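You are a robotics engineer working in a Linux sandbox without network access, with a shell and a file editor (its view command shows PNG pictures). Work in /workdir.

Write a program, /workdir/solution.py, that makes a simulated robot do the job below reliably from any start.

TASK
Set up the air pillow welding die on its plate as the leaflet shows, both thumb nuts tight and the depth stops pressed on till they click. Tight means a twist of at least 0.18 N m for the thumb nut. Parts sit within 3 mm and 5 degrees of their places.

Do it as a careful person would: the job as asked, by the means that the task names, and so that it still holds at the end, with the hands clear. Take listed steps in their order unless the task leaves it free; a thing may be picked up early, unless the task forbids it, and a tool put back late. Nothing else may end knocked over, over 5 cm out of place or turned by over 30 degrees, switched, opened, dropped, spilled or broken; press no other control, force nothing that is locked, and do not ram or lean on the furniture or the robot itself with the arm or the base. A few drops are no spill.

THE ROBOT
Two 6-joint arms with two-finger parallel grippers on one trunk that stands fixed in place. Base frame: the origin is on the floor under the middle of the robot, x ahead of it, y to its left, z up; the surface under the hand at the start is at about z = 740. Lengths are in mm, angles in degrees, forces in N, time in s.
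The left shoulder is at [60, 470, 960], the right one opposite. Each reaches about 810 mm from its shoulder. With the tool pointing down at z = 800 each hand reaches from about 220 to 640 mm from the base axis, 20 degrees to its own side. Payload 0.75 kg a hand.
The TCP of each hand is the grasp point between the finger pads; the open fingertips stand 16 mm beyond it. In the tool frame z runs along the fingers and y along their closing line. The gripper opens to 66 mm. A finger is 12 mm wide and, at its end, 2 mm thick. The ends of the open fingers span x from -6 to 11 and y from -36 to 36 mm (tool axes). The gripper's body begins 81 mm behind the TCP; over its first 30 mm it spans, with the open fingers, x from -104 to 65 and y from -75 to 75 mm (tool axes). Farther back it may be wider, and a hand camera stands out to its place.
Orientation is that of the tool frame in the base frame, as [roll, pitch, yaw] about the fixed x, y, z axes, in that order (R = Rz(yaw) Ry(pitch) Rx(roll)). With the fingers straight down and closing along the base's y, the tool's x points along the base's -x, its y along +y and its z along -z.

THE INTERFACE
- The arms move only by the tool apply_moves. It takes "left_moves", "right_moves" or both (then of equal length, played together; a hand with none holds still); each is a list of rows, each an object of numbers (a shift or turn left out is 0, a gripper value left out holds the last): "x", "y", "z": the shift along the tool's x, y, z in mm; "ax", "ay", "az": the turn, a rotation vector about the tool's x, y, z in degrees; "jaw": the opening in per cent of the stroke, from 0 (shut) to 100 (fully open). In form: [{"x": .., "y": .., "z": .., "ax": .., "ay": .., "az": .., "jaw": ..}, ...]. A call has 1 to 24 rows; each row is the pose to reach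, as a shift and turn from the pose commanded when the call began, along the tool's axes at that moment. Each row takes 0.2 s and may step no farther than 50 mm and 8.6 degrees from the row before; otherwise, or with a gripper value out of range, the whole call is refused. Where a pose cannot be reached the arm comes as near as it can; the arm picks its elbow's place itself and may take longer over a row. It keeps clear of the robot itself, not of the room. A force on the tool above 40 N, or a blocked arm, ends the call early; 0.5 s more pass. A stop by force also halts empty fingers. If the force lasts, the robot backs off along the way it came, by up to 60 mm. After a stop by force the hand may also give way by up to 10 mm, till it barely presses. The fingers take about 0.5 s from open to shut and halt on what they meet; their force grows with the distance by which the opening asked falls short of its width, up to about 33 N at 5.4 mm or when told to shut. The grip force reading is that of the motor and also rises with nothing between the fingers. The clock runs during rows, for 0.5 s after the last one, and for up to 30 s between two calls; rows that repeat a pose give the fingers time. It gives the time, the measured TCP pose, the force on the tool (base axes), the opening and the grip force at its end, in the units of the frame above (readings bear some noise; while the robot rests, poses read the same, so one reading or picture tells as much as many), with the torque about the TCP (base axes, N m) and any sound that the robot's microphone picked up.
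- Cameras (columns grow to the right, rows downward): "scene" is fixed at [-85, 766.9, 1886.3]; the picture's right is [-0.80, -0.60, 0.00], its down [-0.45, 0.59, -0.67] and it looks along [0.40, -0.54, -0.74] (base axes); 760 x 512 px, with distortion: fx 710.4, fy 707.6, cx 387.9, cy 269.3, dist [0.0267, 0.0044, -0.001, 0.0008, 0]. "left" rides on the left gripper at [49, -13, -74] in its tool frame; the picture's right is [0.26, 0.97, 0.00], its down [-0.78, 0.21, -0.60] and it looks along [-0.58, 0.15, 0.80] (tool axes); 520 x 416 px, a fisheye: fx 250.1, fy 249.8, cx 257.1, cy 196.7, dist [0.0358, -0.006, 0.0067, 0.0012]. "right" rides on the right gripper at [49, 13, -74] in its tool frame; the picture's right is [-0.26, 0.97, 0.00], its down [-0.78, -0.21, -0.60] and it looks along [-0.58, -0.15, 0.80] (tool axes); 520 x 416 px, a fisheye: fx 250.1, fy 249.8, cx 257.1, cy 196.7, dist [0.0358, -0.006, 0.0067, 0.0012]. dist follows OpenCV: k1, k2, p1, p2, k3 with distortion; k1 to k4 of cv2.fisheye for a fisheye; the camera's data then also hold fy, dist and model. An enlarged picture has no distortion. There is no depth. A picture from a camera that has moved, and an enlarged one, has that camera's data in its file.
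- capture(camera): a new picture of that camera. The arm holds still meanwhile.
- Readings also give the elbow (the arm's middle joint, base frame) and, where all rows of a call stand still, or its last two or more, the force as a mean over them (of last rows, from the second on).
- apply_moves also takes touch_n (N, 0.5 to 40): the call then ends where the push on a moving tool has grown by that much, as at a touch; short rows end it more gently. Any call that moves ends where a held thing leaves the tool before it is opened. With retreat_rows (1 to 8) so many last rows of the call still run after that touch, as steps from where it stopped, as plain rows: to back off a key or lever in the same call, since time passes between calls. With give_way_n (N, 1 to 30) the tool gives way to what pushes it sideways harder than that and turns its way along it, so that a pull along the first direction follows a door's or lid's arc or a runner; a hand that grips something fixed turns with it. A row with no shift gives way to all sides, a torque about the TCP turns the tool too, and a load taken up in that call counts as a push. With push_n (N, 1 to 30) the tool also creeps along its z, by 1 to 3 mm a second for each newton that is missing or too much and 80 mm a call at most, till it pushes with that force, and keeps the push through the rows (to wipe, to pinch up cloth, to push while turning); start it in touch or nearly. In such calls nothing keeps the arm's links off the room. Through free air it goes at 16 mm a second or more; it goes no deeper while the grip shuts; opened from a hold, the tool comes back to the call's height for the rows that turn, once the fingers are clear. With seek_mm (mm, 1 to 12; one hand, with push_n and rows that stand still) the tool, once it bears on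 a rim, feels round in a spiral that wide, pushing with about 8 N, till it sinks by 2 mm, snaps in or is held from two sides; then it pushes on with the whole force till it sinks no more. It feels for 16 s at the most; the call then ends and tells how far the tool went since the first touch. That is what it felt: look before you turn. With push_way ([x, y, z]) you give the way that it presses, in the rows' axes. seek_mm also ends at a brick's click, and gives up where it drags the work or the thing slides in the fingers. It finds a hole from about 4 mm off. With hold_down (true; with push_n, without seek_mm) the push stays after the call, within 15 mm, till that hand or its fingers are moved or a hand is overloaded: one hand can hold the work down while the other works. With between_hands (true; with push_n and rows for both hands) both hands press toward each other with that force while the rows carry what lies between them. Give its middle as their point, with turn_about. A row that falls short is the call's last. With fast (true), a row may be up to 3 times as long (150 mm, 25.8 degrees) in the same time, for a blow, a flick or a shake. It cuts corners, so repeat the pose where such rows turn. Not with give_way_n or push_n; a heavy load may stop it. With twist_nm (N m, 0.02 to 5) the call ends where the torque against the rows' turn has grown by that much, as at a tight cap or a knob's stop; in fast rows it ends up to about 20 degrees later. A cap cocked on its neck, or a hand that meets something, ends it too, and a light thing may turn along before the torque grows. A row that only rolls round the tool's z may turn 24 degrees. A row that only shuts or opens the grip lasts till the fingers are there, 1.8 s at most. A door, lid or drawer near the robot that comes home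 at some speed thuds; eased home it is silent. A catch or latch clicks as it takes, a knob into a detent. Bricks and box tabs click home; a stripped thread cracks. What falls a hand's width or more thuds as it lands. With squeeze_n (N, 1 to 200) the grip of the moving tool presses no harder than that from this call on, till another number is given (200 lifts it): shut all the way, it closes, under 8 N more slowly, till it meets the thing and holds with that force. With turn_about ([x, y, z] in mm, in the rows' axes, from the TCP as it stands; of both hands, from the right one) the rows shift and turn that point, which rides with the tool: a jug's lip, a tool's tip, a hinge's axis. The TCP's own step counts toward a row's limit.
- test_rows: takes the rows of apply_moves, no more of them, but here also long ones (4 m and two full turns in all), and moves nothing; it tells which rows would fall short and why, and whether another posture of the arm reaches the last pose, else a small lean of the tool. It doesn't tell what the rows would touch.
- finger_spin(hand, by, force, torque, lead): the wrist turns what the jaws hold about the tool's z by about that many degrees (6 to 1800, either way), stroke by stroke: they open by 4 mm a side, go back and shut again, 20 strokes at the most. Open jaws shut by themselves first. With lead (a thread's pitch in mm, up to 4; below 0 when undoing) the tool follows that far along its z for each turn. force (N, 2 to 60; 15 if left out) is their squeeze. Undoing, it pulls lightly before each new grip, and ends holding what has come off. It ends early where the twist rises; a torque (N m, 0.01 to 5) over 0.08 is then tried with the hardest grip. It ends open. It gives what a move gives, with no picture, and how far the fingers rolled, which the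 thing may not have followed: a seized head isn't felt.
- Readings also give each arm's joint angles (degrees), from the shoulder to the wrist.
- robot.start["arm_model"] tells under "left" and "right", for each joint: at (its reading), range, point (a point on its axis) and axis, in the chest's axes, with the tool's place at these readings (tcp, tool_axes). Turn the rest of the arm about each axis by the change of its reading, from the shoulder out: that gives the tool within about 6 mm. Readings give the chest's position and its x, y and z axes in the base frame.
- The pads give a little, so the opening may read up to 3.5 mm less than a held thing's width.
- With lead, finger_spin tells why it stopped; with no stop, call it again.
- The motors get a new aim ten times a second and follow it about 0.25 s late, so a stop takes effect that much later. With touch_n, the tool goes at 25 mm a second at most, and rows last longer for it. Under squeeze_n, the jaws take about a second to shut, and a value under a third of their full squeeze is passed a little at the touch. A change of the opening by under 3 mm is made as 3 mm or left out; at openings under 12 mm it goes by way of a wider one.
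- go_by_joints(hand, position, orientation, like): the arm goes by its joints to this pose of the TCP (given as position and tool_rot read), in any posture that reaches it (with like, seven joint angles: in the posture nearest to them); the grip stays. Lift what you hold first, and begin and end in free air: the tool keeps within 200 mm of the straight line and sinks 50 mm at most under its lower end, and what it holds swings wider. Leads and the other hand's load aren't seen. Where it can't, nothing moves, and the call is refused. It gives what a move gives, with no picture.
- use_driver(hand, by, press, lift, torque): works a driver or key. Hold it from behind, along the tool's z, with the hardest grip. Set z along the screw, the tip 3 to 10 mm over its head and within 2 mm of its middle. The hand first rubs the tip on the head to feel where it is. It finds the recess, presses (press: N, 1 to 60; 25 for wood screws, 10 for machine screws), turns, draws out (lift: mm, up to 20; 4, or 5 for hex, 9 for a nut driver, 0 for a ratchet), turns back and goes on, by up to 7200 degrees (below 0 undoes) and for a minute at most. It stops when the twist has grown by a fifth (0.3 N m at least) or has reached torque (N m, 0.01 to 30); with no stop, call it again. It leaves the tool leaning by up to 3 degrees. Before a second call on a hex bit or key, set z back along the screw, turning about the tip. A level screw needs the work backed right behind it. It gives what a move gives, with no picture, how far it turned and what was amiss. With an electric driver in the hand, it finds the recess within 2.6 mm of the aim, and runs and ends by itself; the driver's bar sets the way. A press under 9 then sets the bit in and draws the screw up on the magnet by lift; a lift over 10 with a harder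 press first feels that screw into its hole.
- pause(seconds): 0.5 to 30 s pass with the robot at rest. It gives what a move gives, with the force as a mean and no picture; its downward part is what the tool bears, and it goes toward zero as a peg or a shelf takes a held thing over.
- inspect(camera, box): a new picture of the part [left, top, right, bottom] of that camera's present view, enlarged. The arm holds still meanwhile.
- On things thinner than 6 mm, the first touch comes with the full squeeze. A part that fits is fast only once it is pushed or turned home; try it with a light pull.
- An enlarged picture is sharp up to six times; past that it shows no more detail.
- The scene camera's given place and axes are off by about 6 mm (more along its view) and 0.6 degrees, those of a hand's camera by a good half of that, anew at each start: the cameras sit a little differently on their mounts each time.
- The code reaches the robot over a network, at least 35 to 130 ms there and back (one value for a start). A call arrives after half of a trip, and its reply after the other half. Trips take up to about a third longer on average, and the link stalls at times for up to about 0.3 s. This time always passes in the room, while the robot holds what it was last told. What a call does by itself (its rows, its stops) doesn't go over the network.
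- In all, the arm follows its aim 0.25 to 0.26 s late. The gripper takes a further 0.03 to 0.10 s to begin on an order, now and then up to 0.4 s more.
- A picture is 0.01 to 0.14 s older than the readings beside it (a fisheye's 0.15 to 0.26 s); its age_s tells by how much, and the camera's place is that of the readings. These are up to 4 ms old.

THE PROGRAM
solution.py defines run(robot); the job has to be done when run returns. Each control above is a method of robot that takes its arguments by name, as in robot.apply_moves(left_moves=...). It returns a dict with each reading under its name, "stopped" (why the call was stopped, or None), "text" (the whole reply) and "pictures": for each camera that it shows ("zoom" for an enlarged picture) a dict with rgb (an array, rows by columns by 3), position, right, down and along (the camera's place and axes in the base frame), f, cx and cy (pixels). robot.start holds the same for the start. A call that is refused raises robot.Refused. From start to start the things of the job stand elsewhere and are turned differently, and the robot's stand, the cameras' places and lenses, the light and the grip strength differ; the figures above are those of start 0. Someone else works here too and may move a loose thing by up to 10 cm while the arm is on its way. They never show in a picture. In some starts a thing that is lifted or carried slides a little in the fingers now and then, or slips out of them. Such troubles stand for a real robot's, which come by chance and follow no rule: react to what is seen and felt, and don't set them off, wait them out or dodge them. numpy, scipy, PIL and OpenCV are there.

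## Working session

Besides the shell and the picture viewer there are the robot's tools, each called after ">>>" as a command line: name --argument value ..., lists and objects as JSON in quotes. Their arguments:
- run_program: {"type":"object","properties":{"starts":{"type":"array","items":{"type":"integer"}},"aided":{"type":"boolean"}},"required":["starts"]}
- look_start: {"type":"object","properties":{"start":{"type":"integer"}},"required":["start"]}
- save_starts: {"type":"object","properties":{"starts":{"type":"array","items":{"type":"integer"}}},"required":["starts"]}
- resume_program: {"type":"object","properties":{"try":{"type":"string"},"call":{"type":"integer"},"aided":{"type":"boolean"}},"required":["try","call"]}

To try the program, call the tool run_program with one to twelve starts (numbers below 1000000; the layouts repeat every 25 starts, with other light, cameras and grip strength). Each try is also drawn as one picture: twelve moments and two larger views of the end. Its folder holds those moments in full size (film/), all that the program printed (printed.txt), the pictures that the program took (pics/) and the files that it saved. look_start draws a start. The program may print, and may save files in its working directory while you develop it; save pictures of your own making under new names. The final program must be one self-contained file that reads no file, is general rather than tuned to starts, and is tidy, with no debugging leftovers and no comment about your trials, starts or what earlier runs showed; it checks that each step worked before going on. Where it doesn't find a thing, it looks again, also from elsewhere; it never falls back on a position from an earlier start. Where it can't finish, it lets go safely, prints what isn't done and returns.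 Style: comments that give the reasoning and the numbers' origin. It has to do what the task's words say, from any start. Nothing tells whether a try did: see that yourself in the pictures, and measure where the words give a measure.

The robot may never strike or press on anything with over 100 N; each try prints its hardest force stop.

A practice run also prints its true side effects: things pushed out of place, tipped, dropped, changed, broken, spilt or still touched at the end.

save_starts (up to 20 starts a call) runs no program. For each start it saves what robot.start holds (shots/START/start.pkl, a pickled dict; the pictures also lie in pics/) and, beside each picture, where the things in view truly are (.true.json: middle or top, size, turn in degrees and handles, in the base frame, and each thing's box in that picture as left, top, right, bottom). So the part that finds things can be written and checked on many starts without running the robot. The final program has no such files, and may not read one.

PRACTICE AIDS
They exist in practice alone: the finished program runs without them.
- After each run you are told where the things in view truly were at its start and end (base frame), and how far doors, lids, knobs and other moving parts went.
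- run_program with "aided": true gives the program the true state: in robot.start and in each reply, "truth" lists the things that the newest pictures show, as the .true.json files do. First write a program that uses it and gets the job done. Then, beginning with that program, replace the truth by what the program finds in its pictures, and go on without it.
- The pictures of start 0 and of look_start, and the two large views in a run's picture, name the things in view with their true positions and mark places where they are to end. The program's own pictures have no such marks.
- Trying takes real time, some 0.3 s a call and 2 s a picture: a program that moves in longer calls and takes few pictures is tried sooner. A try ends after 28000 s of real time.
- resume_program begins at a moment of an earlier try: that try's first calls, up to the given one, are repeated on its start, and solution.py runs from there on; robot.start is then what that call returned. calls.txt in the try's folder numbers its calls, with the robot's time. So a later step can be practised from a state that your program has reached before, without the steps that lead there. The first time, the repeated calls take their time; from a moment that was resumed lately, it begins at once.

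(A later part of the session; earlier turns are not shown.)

```bash
cd /workdir; cat src/job5.py
```

```text
# ---------------------------------------------------------------- the job
LEAN = 48  # degrees by which the hand can lean sideways with its fingertips on the mat
RIM = 16.5  # the width of the plate's rim along its long sides


class Job(Handler):
    """Decides what to do next, from fetching the plate to the last stop."""
    def squared(self):
        """The plate's pose, turned so that its x points away from the robot."""
        return self.cal.plate() @ pose(rz(180 * (abs(wrap(self.cal.x[32])) > 90)))

    def lane(self, margin):
        """The cells that the plate slides over between its own place and the place to work at."""
        mask = np.zeros(Relief.SIZE, np.uint8)
        corners = np.array([[i * (100 + margin), j * (172 + margin), 0] for i in (-1, 1) for j in (-1, 1)])
        cells = np.array(Relief.cells(np.vstack([move(T, corners) for T in (self.cal.plate(), self.home, WORK)])))
        cv2.fillConvexPoly(mask, cv2.convexHull(cells[::-1].T.astype(np.int32)), 1)
        return mask > 0

    def at_work(self):
        return np.linalg.norm(self.cal.plate()[:3, 3] - WORK[:3, 3]) < 25

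    def spots(self, kind, relief, rest, margin=20):
        """Poses on the bare mat with room for a part and the fingers, off the way that the plate has to come."""
        taken = (relief.top[24] > TABLE + 1) | ~self.free | self.lane(20) & (not self.at_work())
        room = cv2.distanceTransform((~taken).astype(np.uint8), cv2.DIST_L2, 3) * CELL
        half = move(rest, CLOUDS[kind])[:, 0].max()
        spine = np.linspace([-half, 0, 0], [half, 0, 0], 9)
        grid = [pose(rz(yaw), (x, y, TABLE)) for x in range(280, 680, 20) for y in range(-480, 481, 20)
                for yaw in range(0, LIKE_AFTER.get(kind, 1) if abs(rest[2, 2]) > 0.8 else 360, 45)]
        room = np.array([room[Relief.cells(move(T, spine))].min() for T in grid])
        return (np.array(grid) @ rest)[room > max(min(margin, room.max() - 10), 20)]

    def rest_of(self, kind, T, hold=None):
        """How to put down a part that is at T: in the nearest of its rests, or from a rough hold just as it is."""
        if hold and hold.rough or kind in FLANGES and not upright(T):
            return resting(kind, -T[2, :3])
        return min([np.eye(4)] + TOPPLED[kind], key=lambda rest: abs(rest[2, 2] - T[2, 2]))

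    def righted(self, kind, T):
        """How to put down a part that is at T, so that it stands up or gets nearer to that.

        A round part is turned up by a quarter turn in each carry. Any other is leant on the edge of its base.
        """
        if upright(T):
            return np.eye(4)
        if kind in FLANGES:
            return resting(kind, np.r_[-unit(T[2, :2]), -np.tan(np.radians(LEAN))])
        return TOPPLED[kind][0] if T[2, 2] < -0.8 else np.eye(4)

    def plan(self, part, place):
        """The next thing to do with a part that is to go to a place or, with no place, aside."""
        kind, best = part.kind, Way()
        planner = Planner(self.cal, self.relief(part), kind)
        if at_rest(kind, part.T):
            best = self.plan_carries(planner, part, place)
        if best.cost == np.inf:  # it leans on something, is hemmed in or lies very far out
            takes = planner.rough_takes(part.T)
            down = -part.T[2, :3] + [part.T[2, 2] < -0.9, 0, 0]  # one on its head is put down aslant, to fall over
            spots = self.spots(kind, planner.relief, resting(kind, down), 45)
            best = best_carry(takes, planner.anywhere(takes, spots, part.T[:3, 3]))
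            best.cost, best.seats = best.cost + 60, False
        return best

    def plan_carries(self, planner, part, place):
        """The first carry on the cheapest way, direct or over a spot of the mat, with the cost of all the way."""
        kind, relief, standing = part.kind, planner.relief, upright(part.T)
        grips = [(hand, hold) for hand in SIDE for hold in (HOLDS if standing else LYING_HOLDS)[kind]]
        takes = planner.takes(grips, part.T)
        if standing and place:
            puts = planner.seats(grips, self.cal.plate() @ place.T)
        else:
            puts = planner.anywhere(grips, self.spots(kind, relief, self.righted(kind, part.T)), part.T[:3, 3], 620)
        best = best_carry(takes, puts)
        best.seats = bool(standing and place)
        spots = self.spots(kind, relief, self.rest_of(kind, part.T)) if best.cost > 3.5 and takes and puts else []
        if len(spots):
            detour = 2 + np.linalg.norm(spots[:, :3, 3] - part.T[:3, 3], axis=1) / 1000
            bounds = detour + planner.least(takes, spots) + planner.least(puts, spots)
            for i in np.argsort(bounds)[:40]:
                if bounds[i] >= best.cost:
                    break
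                first = best_carry(takes, planner.at(takes, spots[i]))
                first.cost += detour[i] + best_carry(planner.at(puts, spots[i]), puts).cost
                first.seats = False
                best = cheapest([best, first])
        best.cost += 30 * (not standing)
        return best

    def advance(self, parts, place=None):
        """Does the cheapest thing that brings one of the parts nearer to a place, or aside."""
        # A part on the place's own side goes first, or the last one would have to be handed over.
        across = lambda part: place is not None and (inv(self.cal.plate()) @ part.T)[1, 3] * place.T[1, 3] < 0
        plans = [(self.plan(part, place), part) for part in parts]
        carry, part = min(plans, key=lambda plan: plan[0].cost + 1000 * across(plan[1]))
        if carry.cost == np.inf:
            raise Trouble(f'no {part.kind} can be got at')
        note('plan', kind=part.kind, cost=carry.cost, hand=carry.hand, tilt=carry.hold.tilt, skew=carry.take.skew, T=part.T, end=carry.end)  # dev
        if carry.seats:
            self.rig.clicked = False
            self.put_on(self.take(part, carry), place, carry.end)
            if place.kind != 'stop' and not self.is_seated(self.arms[carry.hand], place):
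                place.seat = None
                raise Trouble(f'a {place.kind} does not sit in its place')
        else:
            self.set_down(self.take(part, carry), carry.end)

    def let_go(self):
        """Sets down what a hand holds, on a free spot of the mat, and lifts the hands clear."""
        for arm in self.arms.values():
            if arm.load:
                kind, grip, relief = arm.load.kind, (arm.hand, arm.load.hold), self.relief()
                spots = self.spots(kind, relief, self.rest_of(kind, arm.tip @ arm.load.T, arm.load.hold))
                for way in Planner(self.cal, relief, kind).anywhere([grip], spots, arm.tip[:3, 3]).values():
                    arm.glide([(arm.tip, NO_FORCE), (raised(arm.hand, arm.tip, 35), NO_FORCE)], 8)
                    self.set_down(arm.load, way.T)
            if arm.load or arm.tip[2, 3] < TABLE + HOVER:
                self.release(arm)

    def clear_lane(self):
        """Sets aside the parts that the plate would run into."""
        lane = self.lane(10)
        for _ in range(8):
            parts = [p for p in self.loose if lane[Relief.cells(move(p.T, CLOUDS[p.kind]))].any()]
            if not parts:
                return
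            self.advance(parts)
        raise Trouble('the way of the plate does not get clear')

    def reach_plate(self, contacts):
        """Puts each hand's open fingers round the plate's rim."""
        self.park()
        for hand, arm in self.arms.items():
            self.follow(arm, raised(hand, self.squared() @ contacts[hand], HOVER))
            arm.jaws(50)
            if not self.see_plate([arm.look()]):
                raise Trouble('the plate is not where it was')
            arm.jaws(RIM + 11.5)
            tip = self.squared() @ contacts[hand]
            arm.go(lifted(tip, 14))
            arm.settle(lifted(tip, 10), 1.2, 2)
            arm.step(tip)
            arm.settle(tip, 2, 1, tries=3)
            if arm.miss(tip)[1] > 4:
                raise Trouble("the fingers do not get down to the plate's rim")

    def holds_plate(self):
        return all(abs(arm.width - RIM) < 3 for arm in self.arms.values())

    def slide_plate(self, contacts, target):
        """Slides the plate with both hands, whose goals run 9 mm ahead of the one that lags.

        The arms give way by some 30 mm before the plate moves; small steps keep their height meanwhile.
        """
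        start = self.squared()
        way = twist(inv(start) @ target)
        paths = np.array([((target - start) @ contacts[hand])[:3, 3] for hand in self.arms])
        length, done, progress = np.linalg.norm(paths, axis=1).max(), 0.0, []
        for _ in range(int(length / 3) + 15):
            for hand, arm in self.arms.items():
                arm.step(start @ untwist(way * min(done + 9, length + 4) / length) @ contacts[hand])
            shifts = np.array([(arm.tip - start @ contacts[hand])[:3, 3] for hand, arm in self.arms.items()])
            done = length * min(((shifts * unit(paths)).sum(1) + 9) / np.linalg.norm(paths, axis=1)) - 9
            note('drag', done=done, l=(inv(start) @ self.arms['left'].tip)[:3, 3], r=(inv(start) @ self.arms['right'].tip)[:3, 3], w=[a.width for a in self.arms.values()], f=[self.rig.reading[h + '_wrist_force'][0] for h in SIDE])  # dev
            progress.append(done)
            stuck = len(progress) > 10 and done < progress[-11] + 3
            if done > length - 3 or stuck or not self.holds_plate():  # one hand alone would turn the plate
                break
        for arm in self.arms.values():
            arm.go(arm.tip)
        self.cal.x[30:] += (twist(start @ untwist(way * done / length)) - twist(start))[[0, 1, 5]]
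        self.cal.loosen_plate(10, 4)

    def leave_plate(self):
        for arm in self.arms.values():
            arm.go(raised(arm.hand, arm.tip, HOVER))
            arm.jaws(66)
        if not all([self.see_plate([arm.look()]) for arm in self.arms.values()]):
            raise Trouble('the plate has not followed the hands')

    def fetch_plate(self):
        """Pinches the plate's near rim and draws the plate to where the hands can work on it.

        It stays there: with the die on it, it takes too nearly the 40 N at which the arms stop to be slid back.
        """
        if self.at_work():
            return
        self.clear_lane()
        contacts = {hand: stand(hand, -92, 115, 12, 90) for hand in SIDE}
        self.reach_plate(contacts)
        for arm in self.arms.values():
            arm.jaws(0)
        if not self.holds_plate():
            raise Trouble("the fingers have missed the plate's rim")
        self.slide_plate(contacts, WORK)
        for arm in self.arms.values():
            arm.jaws(RIM + 11.5)
        self.leave_plate()
        for hand, arm in self.arms.items():
            for look in NEAR_LOOKS:
                self.travel(arm, stand(hand, *look))
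                self.see_plate([arm.look()])
        if not self.at_work():
            raise Trouble('the plate is not within reach yet')

    def fill(self, place):
        """Brings a part to a place, over stops on the mat if no one hold serves all the way, and makes it fast."""
        self.fetch_plate()
        for carries in count():
            # What has fallen onto the plate or onto other parts is in the way, and is cleared first.
            fallen = [part for part in self.loose if not at_rest(part.kind, part.T)]
            parts = fallen or [part for part in self.loose if part.kind == place.kind]
            if place.seat is not None:
                break
            if not parts or carries > 8:
                raise Trouble(f'a {place.kind} ' + ('gets no nearer to its place' if parts else 'is not to be found'))
            self.advance(parts, place)
        if place.kind == 'nut':
            self.screw_down(place)
        if place.kind == 'stop':
            self.press_home(place)
        place.done = True

    def insist(self, step, *arguments, tries=16):
        """Does a step; after any trouble it lets go, looks over the whole table again and starts the step anew."""
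        for attempt in range(tries):
            try:
                if attempt:
                    self.let_go()
                    checkpoint(self, f'r{SPY[0].n}')  # dev
                    self.survey()
                return step(*arguments)
            except Exception as trouble:  # a picture that makes no sense may also break a computation
                note('trouble', text=str(trouble))  # dev
                isinstance(trouble, Trouble) or print(__import__('traceback').format_exc()[-700:])  # dev
                print(f'Trouble: {trouble}.')
        raise Trouble(f'{tries} tries have failed')

    def work(self):
        self.insist(self.calibrate_cameras)
        self.insist(self.survey)
        checkpoint(self, 'survey')  # dev
        for place in self.places:
            self.insist(self.fill, place)
            checkpoint(self, f'p{self.places.index(place)}')  # dev


def run(robot):
    job = Job(robot)
    try:
        job.work()
    except Trouble as trouble:
        print(f'Giving up: {trouble}.')
    for _ in range(3):
        with suppress(Trouble):
            job.let_go()
            job.park()
            break
    undone = [place.kind for place in job.places if not place.done]
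    print('Not done: ' + ', '.join(undone) if undone else 'The die is set up.')
```

```bash
cd /workdir; cat src/vis.py
```

```text
# ---------------------------------------------------------------- shapes
class Piece:
    """A convex lump of one colour: its planes (for rays) and edges (for outlines)."""
    def __init__(self, points, colour):
        self.points, self.colour = np.array(points, float), colour
        hull = ConvexHull(self.points)
        self.planes, face = np.unique(np.round(hull.equations, 4) + 0.0, axis=0, return_inverse=True)
        face = face.ravel()
        edges = [(s[k - 1], s[k - 2], face[i], face[j])
                 for i, s in enumerate(hull.simplices) for k, j in enumerate(hull.neighbors[i])
                 if j > i and face[i] != face[j]]
        self.edges = np.array(edges)
        self.middle = (self.points.min(0) + self.points.max(0)) / 2
        self.radius = np.linalg.norm(self.points - self.middle, axis=1).max()


def box(x0, x1, y0, y1, z0, z1, colour, bevel=0.0):
    lo, hi = np.minimum([x0, y0, z0], [x1, y1, z1]), np.maximum([x0, y0, z0], [x1, y1, z1])
    signs = np.array([[i, j, k] for i in (-1, 1) for j in (-1, 1) for k in (-1, 1)])
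    return Piece([(lo + hi) / 2 + s * ((hi - lo) / 2 - bevel * (1 - e)) for s in signs for e in np.eye(3)], colour)


def peg(x, y, r, z0, z1, colour, top=0.0, foot=0.0):
    """An upright cylinder, with chamfers at its top and foot."""
    a = np.radians(np.arange(0, 360, 10))
    rings = [(r - foot, z0), (r, z0 + foot), (r, z1 - top), (r - top, z1)]
    return Piece([(x + q * np.cos(t), y + q * np.sin(t), z) for q, z in rings for t in a], colour)


def hole(x, r, z):
    """The mouth of a hole, as a thin disc that is darker than the face around it."""
    return peg(x, 0, r, z - 0.1, z + 0.02, 'hole')


def arc_wall(x, y, r0, r1, z0, z1, n=9):
    a = np.radians(np.linspace(0, 90, n + 1))
    return [Piece([(x + r * np.cos(t), y + r * np.sin(t), z) for r in (r0, r1) for t in a[i:i + 2] for z in (z0, z1)],
                  'brass') for i in range(n)]


def rule(half):
    """A straight rule: its base and its blade."""
    return [box(-half, half, -7.85, 7.85, 0, 8, 'brass', 1.1), box(-half, half, -2.85, 2.85, 6, 34, 'brass', 0.7)]


def finger(side):
    """One finger in the tip frame at zero opening: a wedge whose face toes in by 6 degrees, and its round root."""
    wedge = [(5, 0, 0), (-5, 0, 0), (5, 1.5, 0), (-5, 1.5, 0),
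             (19.9, 5, -50), (-23, 5, -50), (14.6, 24.3, -50), (-23, 24.3, -50)]
    root = [(x, y, z) for x in (-23, 14) for y, z in ((5, -50), (24, -50), (31, -56), (34, -66), (30, -88), (9, -88))]
    return [Piece([(x, side * y, z) for x, y, z in part], 'dark') for part in (wedge, root)]


FINGERS = {side: finger(side) for side in (-1, 1)}
# The rest of the hand in the tip frame: the fingers' rail, the camera in use, and the block opposite to it.
HAND_BODY = [box(-24, 18, -75, 75, -118, -90, 'dark'), box(32, 60, -26, 26, -110, -86, 'dark'),
             box(-124, -20, -27, 27, -152, -106, 'dark'), box(-30, 30, -40, 40, -230, -116, 'dark')]
# The parts and the plate, each with its origin in the middle of its underside. The sizes are measured from
# enlarged pictures, to about 0.2 mm.
SHAPES = {
    'corner': [box(-17, 17, -17, 17, 0, 8, 'brass', 1.1)] + arc_wall(-17, -17, 23, 29, 6, 34),
    'long': rule(102.8),
    'short': rule(47.8),
    'ring': [peg(0, 0, 15, 0, 26, 'brass', 0.7, 1.2), hole(0, 11, 26), hole(0, 11, 0.08)],
    'button': [peg(0, 0, 9, 0, 26, 'brass', 0.7, 1.2), hole(0, 4.3, 26), hole(0, 4.3, 0.08)],
    'bar': [box(-71, 71, -10, 10, 0, 10, 'blue', 0.3), hole(0, 4.9, 10), hole(45, 3.7, 10), hole(-45, 3.7, 10)],
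    'nut': [peg(0, 0, 12.5, 2.8, 14, 'red', 0.1, 0.1), peg(0, 0, 9.3, 0, 4, 'red', 0.1, 0.1),
            hole(0, 4.35, 14), hole(0, 4.35, 0.08)],
    'stop': [peg(0, 0, 9, 0, 24, 'pale', 0.8, 0.8), hole(0, 4.3, 0.08)],
    # The plate: floor, rim, outer sides (they mirror the mat, so they count as green) and the island inside the
    # channel; then the pins for the bars, the buttons and the stops, the boss for the ring, and the studs.
    'plate': [box(-99, 99, -171, 171, 0, 10, 'pale')]
             + [box(83.5 * s, 99.8 * s, -171.8, 171.8, 9, 18, 'pale') for s in (-1, 1)]
             + [box(-90, 90, 138.5 * s, 171.8 * s, 9, 18, 'pale') for s in (-1, 1)]
             + [box(99.8 * s, 100 * s, -172, 172, 0, 17.8, 'green') for s in (-1, 1)]
             + [box(-100, 100, 171.8 * s, 172 * s, 0, 17.8, 'green') for s in (-1, 1)]
             + [box(-66.5, 66.5, -103.5, 103.5, 9, 18, 'pale'), box(-48.5, 48.5, -121.5, 121.5, 9, 18, 'pale')]
             + [peg(x, y, 3, 17, 26, 'dark', 1.4) for x in (-45, 45) for y in (-55, 55)]
             + [peg(x, 0, 4, 17, 30, 'dark', 1.3) for x in (-42, 0, 42)]
             + [peg(50 * s, 156 * s, 4, 17, 30, 'dark', 1.3) for s in (-1, 1)]
             + [peg(-26, 99, 10.6, 17, 28, 'dark', 1.3)]
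             + [peg(0, y, 4, 17, 39, 'pale', 1.2) for y in (-55, 55)],
}
COLOUR = {kind: pieces[0].colour for kind, pieces in SHAPES.items()}
RULES = ('long', 'short')
LIKE_AFTER = {'corner': 360, 'long': 180, 'short': 180, 'bar': 180}  # a turn by so much; the other parts are round


def alone(kind):
    return [(SHAPES[kind], np.eye(4))]


def seated(kind):
    """How a part looks in its place. The channel's walls mirror a base, which so seems to reach to their rim."""
    if kind not in (*RULES, 'corner'):
        return alone(kind)
    x, y, z = SHAPES[kind][0].points.max(0) + [0.9 * (kind == 'corner'), 0.9, 0.01]
    return [([box(-x, x, -y, y, z - 1, z, 'brass')] + SHAPES[kind][1:], np.eye(4))]


def cloud(pieces, step):
    """Points all over the pieces' surface."""
    points = []
    for p in pieces:
        axes = [np.linspace(a, b, int((b - a) / step) + 2) for a, b in zip(p.points.min(0), p.points.max(0))]
        grid = np.stack(np.meshgrid(*axes), -1).reshape(-1, 3)
        depth = (grid @ p.planes[:, :3].T + p.planes[:, 3]).max(1)
        points += [grid[(depth < 0.01) & (depth > -step)], p.points]
        if len(p.edges) < 40:
            points += [np.linspace(a, b, int(np.linalg.norm(b - a) / step) + 2) for a, b in p.points[p.edges[:, :2]]]
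    return np.vstack(points)


CLOUDS = {kind: cloud(pieces, 1.7) for kind, pieces in SHAPES.items()}
FINGER_CLOUD = {s: cloud(FINGERS[s][:1], 3.5) for s in (-1, 1)}
ROOT_CLOUD = {s: cloud(FINGERS[s][1:], 10) for s in (-1, 1)}
BODY_CLOUD = cloud(HAND_BODY, 14)


# ---------------------------------------------------------------- pictures
class View:
    """A picture with its lens; `pose` is where the camera is believed to be."""
    def __init__(self, picture, camera_pose=None, mat=None):
        self.rgb = picture['rgb'].astype(np.float32)
        self.f = np.array([picture['f'], picture.get('fy', picture['f'])])
        self.c = np.array([picture['cx'], picture['cy']])
        self.model, self.dist = picture.get('model'), picture.get('dist')
        axes = np.stack([picture[k] for k in ('right', 'down', 'along')], 1)
        self.given = pose(Rot.from_matrix(axes).as_matrix(), picture['position'])
        self.pose = self.given if camera_pose is None else camera_pose
        self.zoom, self.fingers = self.f[0] / 250, []
        self.gain = np.float32([0.6, 1, 0.85] / (table_colour(self.rgb) if mat is None else mat))

    def project(self, P):
        """The pixels of points in the base frame; an enlarged picture has no distortion."""
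        P = (P - self.pose[:3, 3]) @ self.pose[:3, :3]
        r = np.maximum(np.hypot(P[..., 0], P[..., 1]), 1e-9)
        t = np.minimum(np.arctan2(r, P[..., 2]), 1.4)
        if self.model == 'fisheye':
            t = t * np.polyval([*self.dist[::-1], 1], t * t)
        else:
            t = np.tan(t)
        return self.c + self.f * P[..., :2] * (t / r)[..., None]

    def at(self, uv):
        uv = uv.astype(np.float32)
        return cv2.remap(self.rgb, uv[..., 0], uv[..., 1], cv2.INTER_LINEAR)

    def inside(self, uv, margin=3):
        h, w = self.rgb.shape[:2]
        ok = (uv > margin).all(-1) & (uv[..., 0] < w - 1 - margin) & (uv[..., 1] < h - 1 - margin)
        if self.model == 'fisheye':
            ok &= np.linalg.norm(uv - self.c, axis=-1) < 258
        return ok


def first_hits(eye, rays, bodies):
    """Distance and colour of what each ray from `eye` meets first among bodies (pieces, pose)."""
    depth, colour = np.full(len(rays), np.inf), np.full(len(rays), 'green', dtype=object)
    for pieces, T in bodies:
        o, d = move(inv(T), eye), rays @ T[:3, :3]
        for p in pieces:
            to = p.middle - o
            near = np.flatnonzero(to @ to - np.maximum(d @ to, 0) ** 2 < p.radius ** 2 + 1)
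            if not len(near):
                continue
            slope = d[near] @ p.planes[:, :3].T
            slope[slope == 0] = 1e-12
            t = -(p.planes[:, :3] @ o + p.planes[:, 3]) / slope
            enter, leave = np.where(slope < 0, t, -np.inf).max(1), np.where(slope > 0, t, np.inf).min(1)
            hit = (enter < leave) & (enter > 0) & (enter < depth[near])
            depth[near[hit]], colour[near[hit]] = enter[hit], p.colour
    return depth, colour


def outline(view, bodies, others=(), spacing=4.0):
    """Visible points where the bodies' colour should end: places, outward normals, colours in and out."""
    eye = view.pose[:3, 3]
    P, N, inner = [], [], []
    for pieces, T in bodies:
        o = move(inv(T), eye)
        for p in pieces:
            front = p.planes[:, :3] @ o + p.planes[:, 3] > 0
            e = p.edges[front[p.edges[:, 2]] != front[p.edges[:, 3]]]
            if not len(e):
                continue
            a, along = p.points[e[:, 0]], p.points[e[:, 1]] - p.points[e[:, 0]]
            angle = np.linalg.norm(unit(a + along - o) - unit(a - o), axis=1)
            ends = np.r_[0, np.cumsum(angle)]
            at = np.arange(0.5, ends[-1] * view.f[0] / spacing) * spacing / view.f[0]
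            i = np.minimum(np.searchsorted(ends, at) - 1, len(e) - 1)
            q = a[i] + along[i] * ((at - ends[i]) / angle[i])[:, None]
            n = unit(np.cross(along[i], q - o))
            n *= np.sign(((q - p.points.mean(0)) * n).sum(1))[:, None]
            P.append(move(T, q)), N.append(n @ T[:3, :3].T)
            inner += [p.colour] * len(q)
    if not P:
        return [np.zeros(0)] * 4
    P, N, inner = np.vstack(P), np.vstack(N), np.array(inner, dtype=object)
    keep = view.inside(view.project(P))
    P, N, inner = P[keep], N[keep], inner[keep]
    far = np.linalg.norm(P - eye, axis=1)
    px = (far / view.f[0])[:, None]
    everything = list(bodies) + list(others)
    d_out, outer = first_hits(eye, unit(P + 1.5 * px * N - eye), everything)
    d_in, seen = first_hits(eye, unit(P - 0.7 * px * N - eye), everything)
    keep = (seen == inner) & (outer != inner) & (d_out > far - 1.5) & (np.isfinite(d_in))
    return P[keep], N[keep], inner[keep], outer[keep]


def table_colour(rgb):
    """Mean colour of the green mat, which serves as the reference for white balance and brightness."""
    c = rgb[::4, ::4].reshape(-1, 3).astype(float)
    mat = c[(c[:, 0] < 0.78 * c[:, 1]) & (c[:, 2] < 1.02 * c[:, 1]) & (c[:, 2] > 0.65 * c[:, 1]) & (c[:, 1] > 50)]
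    return np.median(mat, axis=0) if len(mat) > 50 else None


def likeness(c):
    """How much each white-balanced colour (the mat reads 0.6, 1, 0.85) looks like each material, 0 to 1.

    The steps lie between the materials' log ratios of red and of blue to green, which shade hardly changes.
    """
    r, g, b = c[..., 0] + 0.02, c[..., 1] + 0.02, c[..., 2] + 0.02
    v, rg, bg = np.maximum(np.maximum(r, g), b), np.log(r / g), np.log(b / g)
    step = lambda x, at, width: expit((x - at) / width)
    lit = step(v, 0.3, 0.05)
    red = step(rg, 0.6, 0.08) * step(bg, -0.6, 0.1)
    blue = step(bg, 0.26, 0.04) * step(-rg, 0.16, 0.04)
    brass = step(-bg, 0.4, 0.06) * step(rg, -0.4, 0.06) * (1 - red) * step(v, 0.12, 0.02)
    rest = (1 - red) * (1 - blue) * (1 - brass)
    green = rest * step(-rg, 0.27, 0.05)
    return {'red': red, 'blue': blue, 'brass': brass, 'green': green * step(v, 0.2, 0.04),
            'pale': (rest - green) * step(v, 0.45, 0.08), 'dark': (rest - green * lit) * step(-v, -0.55, 0.08)}


def find_edges(view, P, N, inner, outer, span):
    """Searches `span` px along each outline normal for the step from the inner to the outer colour."""
    uv = view.project(P)
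    t = unit(view.project(P + 0.1 * np.cross(N, unit(P - view.pose[:3, 3]))) - uv)
    n = np.stack([t[:, 1], -t[:, 0]], 1)
    n *= np.sign((n * (view.project(P + 0.1 * N) - uv)).sum(1))[:, None]
    s = np.arange(-span - 3, span + 3.1, 0.5)
    line = uv[:, None] + n[:, None] * s[:, None]
    c = sum(view.at(line + k * t[:, None]) for k in (-1, 0, 1)) / 3 * view.gain
    like = likeness(c)
    like['hole'] = np.clip(1.6 - 2 * c.sum(2) / (c.sum(2).max(1, keepdims=True) + 0.01), 0, 1)
    # Seen at a grazing angle over the plate, brass mirrors it and is only a little yellower than the plate is.
    blueness = np.log((c[..., 2] + 0.05) / (c[..., 0] + 0.05))
    tinted = expit((blueness.max(1, keepdims=True) - blueness - 0.13) / 0.025) * (outer == 'pale')[:, None]
    like['brass'] = np.maximum(like['brass'], tinted)
    is_in, is_out = np.zeros(c.shape[:2]), np.zeros(c.shape[:2])
    for name, m in like.items():
        is_in[inner == name], is_out[outer == name] = m[inner == name], m[outer == name]
    slope = np.linalg.norm(c[:, 2:] - c[:, :-2], axis=2)[:, 4:-4]
    fits = np.clip(is_in[:, 1:-9] - is_in[:, 9:-1], 0, 1) * (0.3 + 0.7 * is_out[:, 9:-1]) * view.inside(line[:, 5:-5])
    s = s[5:-5]
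    score = fits * np.sqrt(slope) * np.exp(-0.5 * (s / span) ** 2)
    i = 1 + np.argmax(score[:, 1:-1], axis=1)
    k = np.arange(len(P))
    # The centre of the colour slope around the best step gives the edge to a fraction of a pixel.
    j = np.clip(i[:, None] + np.arange(-3, 4), 0, len(s) - 1)
    w = slope[k[:, None], j] ** 3 + 1e-12
    at = (w * s[j]).sum(1) / w.sum(1)
    # Light spills over into the darker side, by about 0.3 px at a black and white edge.
    inside, outside = c[k, i].sum(1), c[k, i + 10].sum(1)
    at -= 0.4 * (inside - outside) / (inside + outside + 0.1)
    return uv + n * at[:, None], n, fits[k, i] > 0.2


class Fit:
    """Pose of a rigid thing, with its covariance (own axes; mm, degrees) and the share of its outline found."""
    def __init__(self, T, cov, share, count):
        self.T, self.cov, self.share, self.count = T, cov, share, count


def fit_pose(views, group, T0, sigma, others=(), spans=(12, 6, 3, 2), start=None):
    """Fits a group of (pieces, offset) to the pictures, beginning at T0, which is trusted to `sigma`.

    Edges are searched over ever shorter spans (px), and those far off the outline count less and less.
    """
    T, swell = T0 if start is None else start, 0.0
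    # A seventh unknown lets all edges lie a little wide or narrow, as gloss makes them: 0.2 mm is likely.
    prior = block_diag(np.diag(1 / np.square(sigma)) if np.ndim(sigma) == 1 else np.linalg.inv(sigma), 1 / 0.2 ** 2)
    for span in spans:
        seen, total = [], 0
        for view in views:
            P, N, inner, outer = outline(view, [(p, T @ o) for p, o in group], view.fingers + list(others))
            total += len(P)
            if len(P):
                uv, n, ok = find_edges(view, P, N, inner, outer, span * view.zoom ** 0.7)
                seen.append((view, move(inv(T), P[ok]), uv[ok], n[ok]))
        if sum(len(s[1]) for s in seen) < 6:
            return Fit(T, np.linalg.inv(prior)[:6, :6], 0.0, 0)
        for scale in (span / 2, span / 3, span / 4, span / 5):
            J, res, w = [], [], []
            for view, Q, uv, n in seen:
                at = view.project(move(T, Q))
                g = np.stack([((view.project(move(T, Q + 0.05 * e)) - at) * n).sum(1) / 0.05 for e in np.eye(3)], 1)
                J.append(np.c_[g, np.radians(np.cross(Q, g)), np.linalg.norm(g, axis=1)])
                res.append(((at - uv) * n).sum(1) + swell * J[-1][:, 6])
                w.append(1 / (view.zoom * (1 + (res[-1] / (scale * view.zoom ** 0.7)) ** 2)) ** 2)
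            J, res, w = np.vstack(J), np.concatenate(res), np.concatenate(w)
            # Neighbouring points share their errors, so each counts as good to 1 px of the whole picture only.
            H = J.T @ (w[:, None] * J) + prior
            change = -np.linalg.solve(H, J.T @ (w * res) + prior @ np.r_[twist(inv(T0) @ T), swell])
            T, swell = T @ untwist(change[:6]), swell + change[6]
    good = sum(int((np.abs(r) < 1.2 * view.zoom ** 0.4).sum())
               for (view, *_), r in zip(seen, np.split(res, np.cumsum([len(s[1]) for s in seen]))))
    return Fit(T, np.linalg.inv(H)[:6, :6], good / total, good)
```

```bash
cd /workdir; cat src/core.py; cat src/dev.py
```

```text
# ---------------------------------------------------------------- calibration
class Calibration:
    """Kalman filter over each arm's errors and the plate's place, fed by what the hand cameras see.

    Per arm: six joint offsets, the camera's shift and turn on its mount, and a shift of the shoulder.
    The table top at z = 740 fixes the height and the level of the frame.
    """
    # Likely sizes of these errors: in all, the tips are 2 to 6 degrees off, a camera's mount 3.5 mm and 0.35 degrees.
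    ARM = [1.0, 1.2, 1.2, 2, 2, 2] + [3.5] * 3 + [0.35] * 3 + [4] * 3
    AT = {'left': 0, 'right': 15}

    def __init__(self, start):
        self.x = np.zeros(33)
        self.P = np.diag(np.square(self.ARM * 2 + [20, 20, 5]))
        self.mount = {h: inv(read_pose(start, h)) @ View(start['pictures'][h], mat=np.ones(3)).given for h in SIDE}

    def errors(self, hand, x=None):
        return (self.x if x is None else x)[self.AT[hand]:][:15]

    def tip(self, hand, q, x=None):
        e = self.errors(hand, x)
        return pose(p=e[12:]) @ fk(hand, q + e[:6]) @ TIP

    def camera_in_tip(self, hand, x=None):
        return inv(TIP) @ self.mount[hand] @ untwist(self.errors(hand, x)[6:12])

    def camera(self, hand, q, x=None):
        return self.tip(hand, q, x) @ self.camera_in_tip(hand, x)

    def joints(self, hand, T):
        """Joint readings at which the tip truly is at T."""
        e = self.errors(hand)
        return ik(hand, pose(p=-e[12:]) @ T @ inv(TIP)) - e[:6]

    def plate(self, x=None):
        x = self.x if x is None else x
        return pose(rz(x[32]), (x[30], x[31], TABLE))

    def loosen_plate(self, mm, degrees):
        """Allows for the plate having moved by about so much."""
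        self.P[30:, 30:] += np.diag(np.square([mm, mm, degrees]))

    def slope(self, model, x):
        back = inv(model(x))
        return np.stack([twist(back @ model(x + 0.01 * e)) / 0.01 for e in np.eye(len(x))], 1)

    def doubt(self, model, noise):
        """Covariance of the pose that `model` predicts, with the `noise` that no parameter explains."""
        J = self.slope(model, self.x)
        return J @ self.P @ J.T + np.diag(np.square(noise))

    def learn(self, model, noise, seen, cov):
        """Takes in a pose that was fitted with doubt(model, noise) as its prior."""
        x = self.x
        for _ in range(2):
            J = self.slope(model, x)
            S = J @ self.P @ J.T + np.diag(np.square(noise))
            K = self.P @ J.T @ np.linalg.inv(S)
            x = self.x + K @ (twist(inv(model(x)) @ seen) + J @ (x - self.x))
        w, V = np.linalg.eigh(S - cov)
        self.x, self.P = x, self.P - K @ (V * np.maximum(w, 0)) @ V.T @ K.T


# ---------------------------------------------------------------- arms
class Trouble(Exception):
    """A step did not work out."""


class Arm:
    """One arm, moved by the true pose of the middle of its fingertips.

    `aim` holds the joint angles last commanded, `goal` those that the joints are meant to come to. The figures
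    for give, weight and friction are fitted to the gap between commanded and read angles all over the work space.
    """
    GIVE = np.array([0.72, 0.24, 0.22, 0.7, 0.7, 2.0])  # degrees by which each joint yields to 1 N m

    def __init__(self, rig, hand):
        self.rig, self.hand, self.cal = rig, hand, rig.cal
        self.aim = self.goal = self.q
        self.mat = self.lens = self.load = None
        self.force = np.zeros(3)

    def joints_at(self, T):
        """The pose reading resolves the joints more finely than their own readings do."""
        coarse, fine = read_q(self.rig.reading, self.hand), ik(self.hand, T)
        return fine if np.abs(fine - coarse).max() < 2 else coarse

    @property
    def q(self):
        return self.joints_at(read_pose(self.rig.reading, self.hand))

    @property
    def tip(self):
        return self.cal.tip(self.hand, self.q)

    @property
    def width(self):
        return self.rig.reading[self.hand + '_width']

    def sag(self, q):
        """Degrees by which the joints yield to the weight of arm and load, and to the work that the tip pushes on."""
        at = lambda q: (fk(self.hand, q) @ TIP)[:3, 3] / 1000
        levers = np.array([at(q + 0.01 * e) - at(q) for e in np.eye(6)]) / np.radians(0.01)
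        upper = UPPER @ [np.cos(np.radians(q[1])), np.sin(np.radians(q[1]))]
        fore = FORE * np.cos(np.radians(q[1] + q[2] - 90))
        # The hand weighs like 0.25 kg at the tip, and the links add their own share.
        weight = 9.81 * (0.25 + (self.load.mass if self.load else 0))
        links = [0, 0.0031 * upper + 0.0016 * fore - 0.18, 0.0015 * fore - 0.08, 0, 0, 0]
        return links - self.GIVE * (levers @ (self.force + [0, 0, weight]))

    def play(self, q):
        """Degrees by which friction lets each joint rest to either side of that; the shoulder's grows with its load."""
        return np.array([0.24, 0.33 + 0.35 * abs(self.sag(q)[1]), 0.32, 0.08, 0.08, 0.22])

    def can_reach(self, T):
        return strain(self.cal.joints(self.hand, T)) < np.inf

    def joints_for(self, T):
        q = self.cal.joints(self.hand, T)
        if np.isnan(q).any():
            if self.load:  # so that the next plan takes another hold
                self.load.hold.extra += 2
            raise Trouble('a pose is out of reach')
        return q

    def send(self, aim):
        """Commands joint angles."""
        T = fk(self.hand, aim)
        try:
            reply = self.rig.call('go_by_joints', hand=self.hand, position=T[:3, 3].tolist(),
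                                  orientation=Rot.from_matrix(T[:3, :3]).as_euler('xyz', degrees=True).tolist(),
                                  like=np.insert(aim, 2, 0).tolist())
        except Trouble:  # a wide turn of the wrist is refused
            return self.rows(self.between(self.aim, aim, 45))
        return self.sent(aim, reply)

    def between(self, a, b, pace):
        """Joint angles from a to b, in rows of at most `pace` mm and 8 degrees."""
        poses = [fk(self.hand, q) for q in np.linspace(a, b, 9)]
        steps = np.array([twist(inv(P) @ Q) for P, Q in zip(poses, poses[1:])]).reshape(-1, 2, 3)
        count = 8 * (np.linalg.norm(steps, axis=2) / [pace, 8]).max()
        return list(np.linspace(a, b, int(count) + 2)[1:])

    def sent(self, aim, reply):
        self.aim = aim
        if reply['stopped']:  # then the robot aims at where the arm is
            self.aim = self.goal = self.q
        return self.checked(reply)

    def checked(self, reply):
        if self.load and self.width < 2.5:  # the thinnest part, a rule's blade, reads 5.6 mm
            kind, self.load = self.load.kind, None
            raise Trouble(f'a {kind} has slipped out of the fingers')
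        return reply

    def rows(self, aims, jaw=None, **options):
        """Plays joint angles as rows, in calls short enough to turn the tool by less than half a turn."""
        while True:
            back, rows = inv(fk(self.hand, self.aim)), []
            for aim in aims[:22]:
                shift = twist(back @ fk(self.hand, aim)).round(3).tolist()
                rows.append(dict(zip(('x', 'y', 'z', 'ax', 'ay', 'az'), shift)))
                if jaw is not None:
                    rows[-1]['jaw'] = jaw
            reply = self.sent(aim, self.rig.call('apply_moves', **{self.hand + '_moves': rows}, **options))
            aims = aims[22:]
            if reply['stopped'] or not len(aims):
                return reply

    def go(self, T):
        """Goes to T, aiming beyond it by what sag and friction will take away."""
        self.goal = goal = self.joints_for(T)
        self.force = np.zeros(3)
        lag = self.play(goal) + [0, 0, 0.18, 0, 0, 0.08]  # after a long move, elbow and wrist fall shorter still
        return self.send(goal - self.sag(goal) + lag * np.clip((goal - self.q) / 0.3, -1, 1))

    def step(self, T, gain=0.8):
        """A short move to T: each joint's aim takes up its slack, then adds the way and most of the last miss."""
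        q, goal = self.q, self.joints_for(T)
        d = goal - self.goal + gain * (self.goal - q)
        way = np.sign(d) * (np.abs(d) > 0.03)
        self.goal = goal
        self.send(self.aim + way * np.maximum(0.87 * self.play(q) + way * (q - self.aim - self.sag(q)), 0) + d)
        return self.rest()

    def glide(self, stops, pace=4):
        """Moves through stops, each a pose and a force to push with there.

        Every joint takes up its slack in a row of its own before it has to move, or the tip would swerve.
        """
        aims, here = [self.aim], self.q - self.sag(self.q)
        for T, self.force in stops:
            self.goal = self.joints_for(T)
            there = self.goal - self.sag(self.goal)
            slack = self.play(self.goal) * np.clip((there - here) / 0.1, -1, 1)
            aims += self.between(aims[-1], here + slack, 45) + self.between(here + slack, there + slack, pace)
            here = there
        return self.rows(aims[1:] + aims[-1:])

    def miss(self, T, points=np.zeros((1, 3))):
        """How far the worst of some points of the tip frame is from its place: sideways, and too high."""
        d = move(self.tip, points) - move(T, points)
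        return np.linalg.norm(d[:, :2], axis=1).max(), d[:, 2].mean()

    def settle(self, T, sideways, height, points=np.zeros((1, 3)), tries=12):
        """Steps towards T until the miss is small enough; friction scatters each step by about 0.6 mm."""
        for _ in range(tries):
            off, high = self.miss(T, points)
            if off < sideways and abs(high) < height:
                break
            self.step(T)
            sideways *= 1.04

    def jaws(self, opening):
        """Sets the opening in mm, of the stroke's 66."""
        return self.rows([self.aim], jaw=float(np.clip(opening / 0.66, 0, 100)))

    def roll(self, spin, **options):
        """Turns the wrist alone to the angle `spin`, in rows of under 24 degrees."""
        self.goal = np.r_[self.goal[:5], spin]
        count = int(abs(spin - self.aim[5]) / 23.5) + 1
        return self.rows(np.linspace(self.aim, np.r_[self.aim[:5], spin], count + 1)[1:], **options)

    def rest(self):
        """Waits for the joints, which are still coming to rest when a move returns."""
        return self.checked(self.rig.call('pause', seconds=0.5))

    def look(self, at=None, size=0):
        """The whole picture, or an enlarged one of `size` mm around the point `at`, with the camera's true pose."""
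        if at is None:
            time.sleep(0.3)  # a fisheye's picture is up to 0.26 s old
            picture = self.rig.call('capture', camera=self.hand)['pictures'][self.hand]
            mat = table_colour(picture['rgb'])
            self.mat, self.lens = self.mat if mat is None else mat, picture
        else:
            whole = View(self.lens, self.cal.camera(self.hand, self.q), self.mat)
            half = np.clip(size * whole.f[0] / np.linalg.norm(at - whole.pose[:3, 3]) / 2, 44, 200)
            u, v = np.clip(whole.project(at), half, np.array(whole.rgb.shape[1::-1]) - half)
            box = [int(u - half), int(v - half), int(u + half), int(v + half)]
            picture = self.rig.call('inspect', camera=self.hand, box=box)['pictures']['zoom']
        view = View(picture, mat=self.mat)
        view.hand, view.width = self.hand, self.width
        view.q = self.joints_at(view.given @ inv(self.cal.mount[self.hand]))
        return self.rig.place(view)


def fingers(tip, width):
    return [(FINGERS[s], tip @ pose(p=(0, s * width / 2, 0))) for s in (-1, 1)]


class Rig:
    """The robot with its latest readings, its calibration and its two arms."""
    def __init__(self, robot):
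        self.robot, self.reading, self.clicked = robot, robot.start, False
        self.cal = Calibration(robot.start)
        self.arms = {h: Arm(self, h) for h in SIDE}

    def call(self, name, **options):
        try:
            reply = getattr(self.robot, name)(**options)
        except self.robot.Refused as refusal:
            raise Trouble(f'the robot refused a move: {refusal}') from None
        if 'left_position' in reply:
            self.reading = reply
        self.clicked |= any(sound in str(reply.get('heard')) for sound in ('snap', 'click'))
        return reply

    def place(self, view):
        """Gives a view the pose that the calibration now holds for it."""
        view.tip = self.cal.tip(view.hand, view.q)
        view.pose = view.tip @ self.cal.camera_in_tip(view.hand)
        view.fingers = fingers(view.tip, view.width)
        return view

    def see_fingers(self, view):
        """The fingertips in the picture tell how the camera sits on its mount."""
        model, noise = (lambda x: inv(self.cal.camera_in_tip(view.hand, x))), [0.3, 0.2, 0.3, 0.15, 0.15, 0.15]
        self.place(view)
        group = [(pieces[:1], T) for pieces, T in fingers(np.eye(4), view.width)]
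        view.fingers = [(pieces[1:], T) for pieces, T in view.fingers]
        fit = fit_pose([view], group, view.tip, self.cal.doubt(model, noise), spans=(24, 12, 6, 3, 2))
        if fit.share > 0.5:
            self.cal.learn(model, noise, inv(view.pose) @ fit.T, fit.cov)

    def see_plate(self, views, others):
        """Fits the plate to pictures from one pose and learns from that; False if it is not there."""
        first = views[0]
        model = lambda x: inv(self.cal.camera(first.hand, first.q, x)) @ self.cal.plate(x)
        noise = [0.5, 0.5, 0.6, 0.1, 0.1, 0.1]
        for view in views:
            self.place(view)
        doubt = self.cal.doubt(model, noise)
        spans = (25, 16, 10, 6, 3, 2) if np.trace(doubt[:3, :3]) > 25 else (8, 4, 2, 2)
        fit = fit_pose(views, alone('plate'), self.cal.plate(), doubt, others, spans)
        found = fit.share > 0.5 and fit.count > 40
        if found:
            self.cal.learn(model, noise, inv(first.pose) @ fit.T, fit.cov)
            for view in views:
                self.place(view)
        note('plate', share=fit.share, count=fit.count, x=self.cal.x.copy())  # dev
        return found

LOG=[]; SPY=[]
class Spy:
    def __init__(s,robot,n=0): s.robot=robot; s.start=robot.start; s.Refused=robot.Refused; s.n=n; LOG.append(('start',{},robot.start)); SPY.append(s)
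    def __getattr__(s,n):
        def f(**k):
            try: r=getattr(s.robot,n)(**k)
            except s.Refused as e: LOG.append(('refused',k,str(e))); raise
            s.n+=1; q=dict(r); q['n']=s.n
            if 'pictures' in q: q['pictures']={c:{a:(cv2.imencode('.png',b)[1] if a=='rgb' else b) for a,b in p.items()} for c,p in q['pictures'].items()}
            LOG.append((n,k,q)); return r
        return f
def note(tag,**k): k['call']=SPY[0].n if SPY else 0; LOG.append(('note',tag,k))
def freeze(job):
    import zlib
    rig=job.rig; keep=rig.robot,rig.reading,[a.lens for a in rig.arms.values()]
    rig.robot=None; rig.reading={k:v for k,v in rig.reading.items() if k not in('pictures','truth')}
    for a in rig.arms.values():
        if a.lens is not None: a.lens=dict(a.lens,rgb=np.zeros_like(a.lens['rgb']))
    import io
    class Pk(pickle.Pickler):
        def persistent_id(s,o): return o.__name__ if isinstance(o,type) and o.__module__==Spy.__module__ and globals().get(o.__name__) is o else None
    f=io.BytesIO(); Pk(f).dump(job)
    b=zlib.compress(f.getvalue()); rig.robot,rig.reading=keep[:2]
    for a,l in zip(rig.arms.values(),keep[2]): a.lens=l
    return b
def thaw(b,robot=None):
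    import zlib,io
    class U(pickle.Unpickler):
        def persistent_load(s,n): return globals()[n]
    job=U(io.BytesIO(zlib.decompress(b))).load(); job.rig.robot=robot
    return job
def checkpoint(job,name): note('ck',name=name,state=freeze(job))
whole_job=run
def run(robot):
    import traceback
    try: exp(Spy(robot,RESUME_CALL))
    except Exception: print(traceback.format_exc()[-900:])
    finally:
        b=pickle.dumps(LOG)
        for i in range(0,len(b),35000000): open(f'log.{i//35000000:02d}','wb').write(b[i:i+35000000])
RESUME_CALL=0; STATE=None
```

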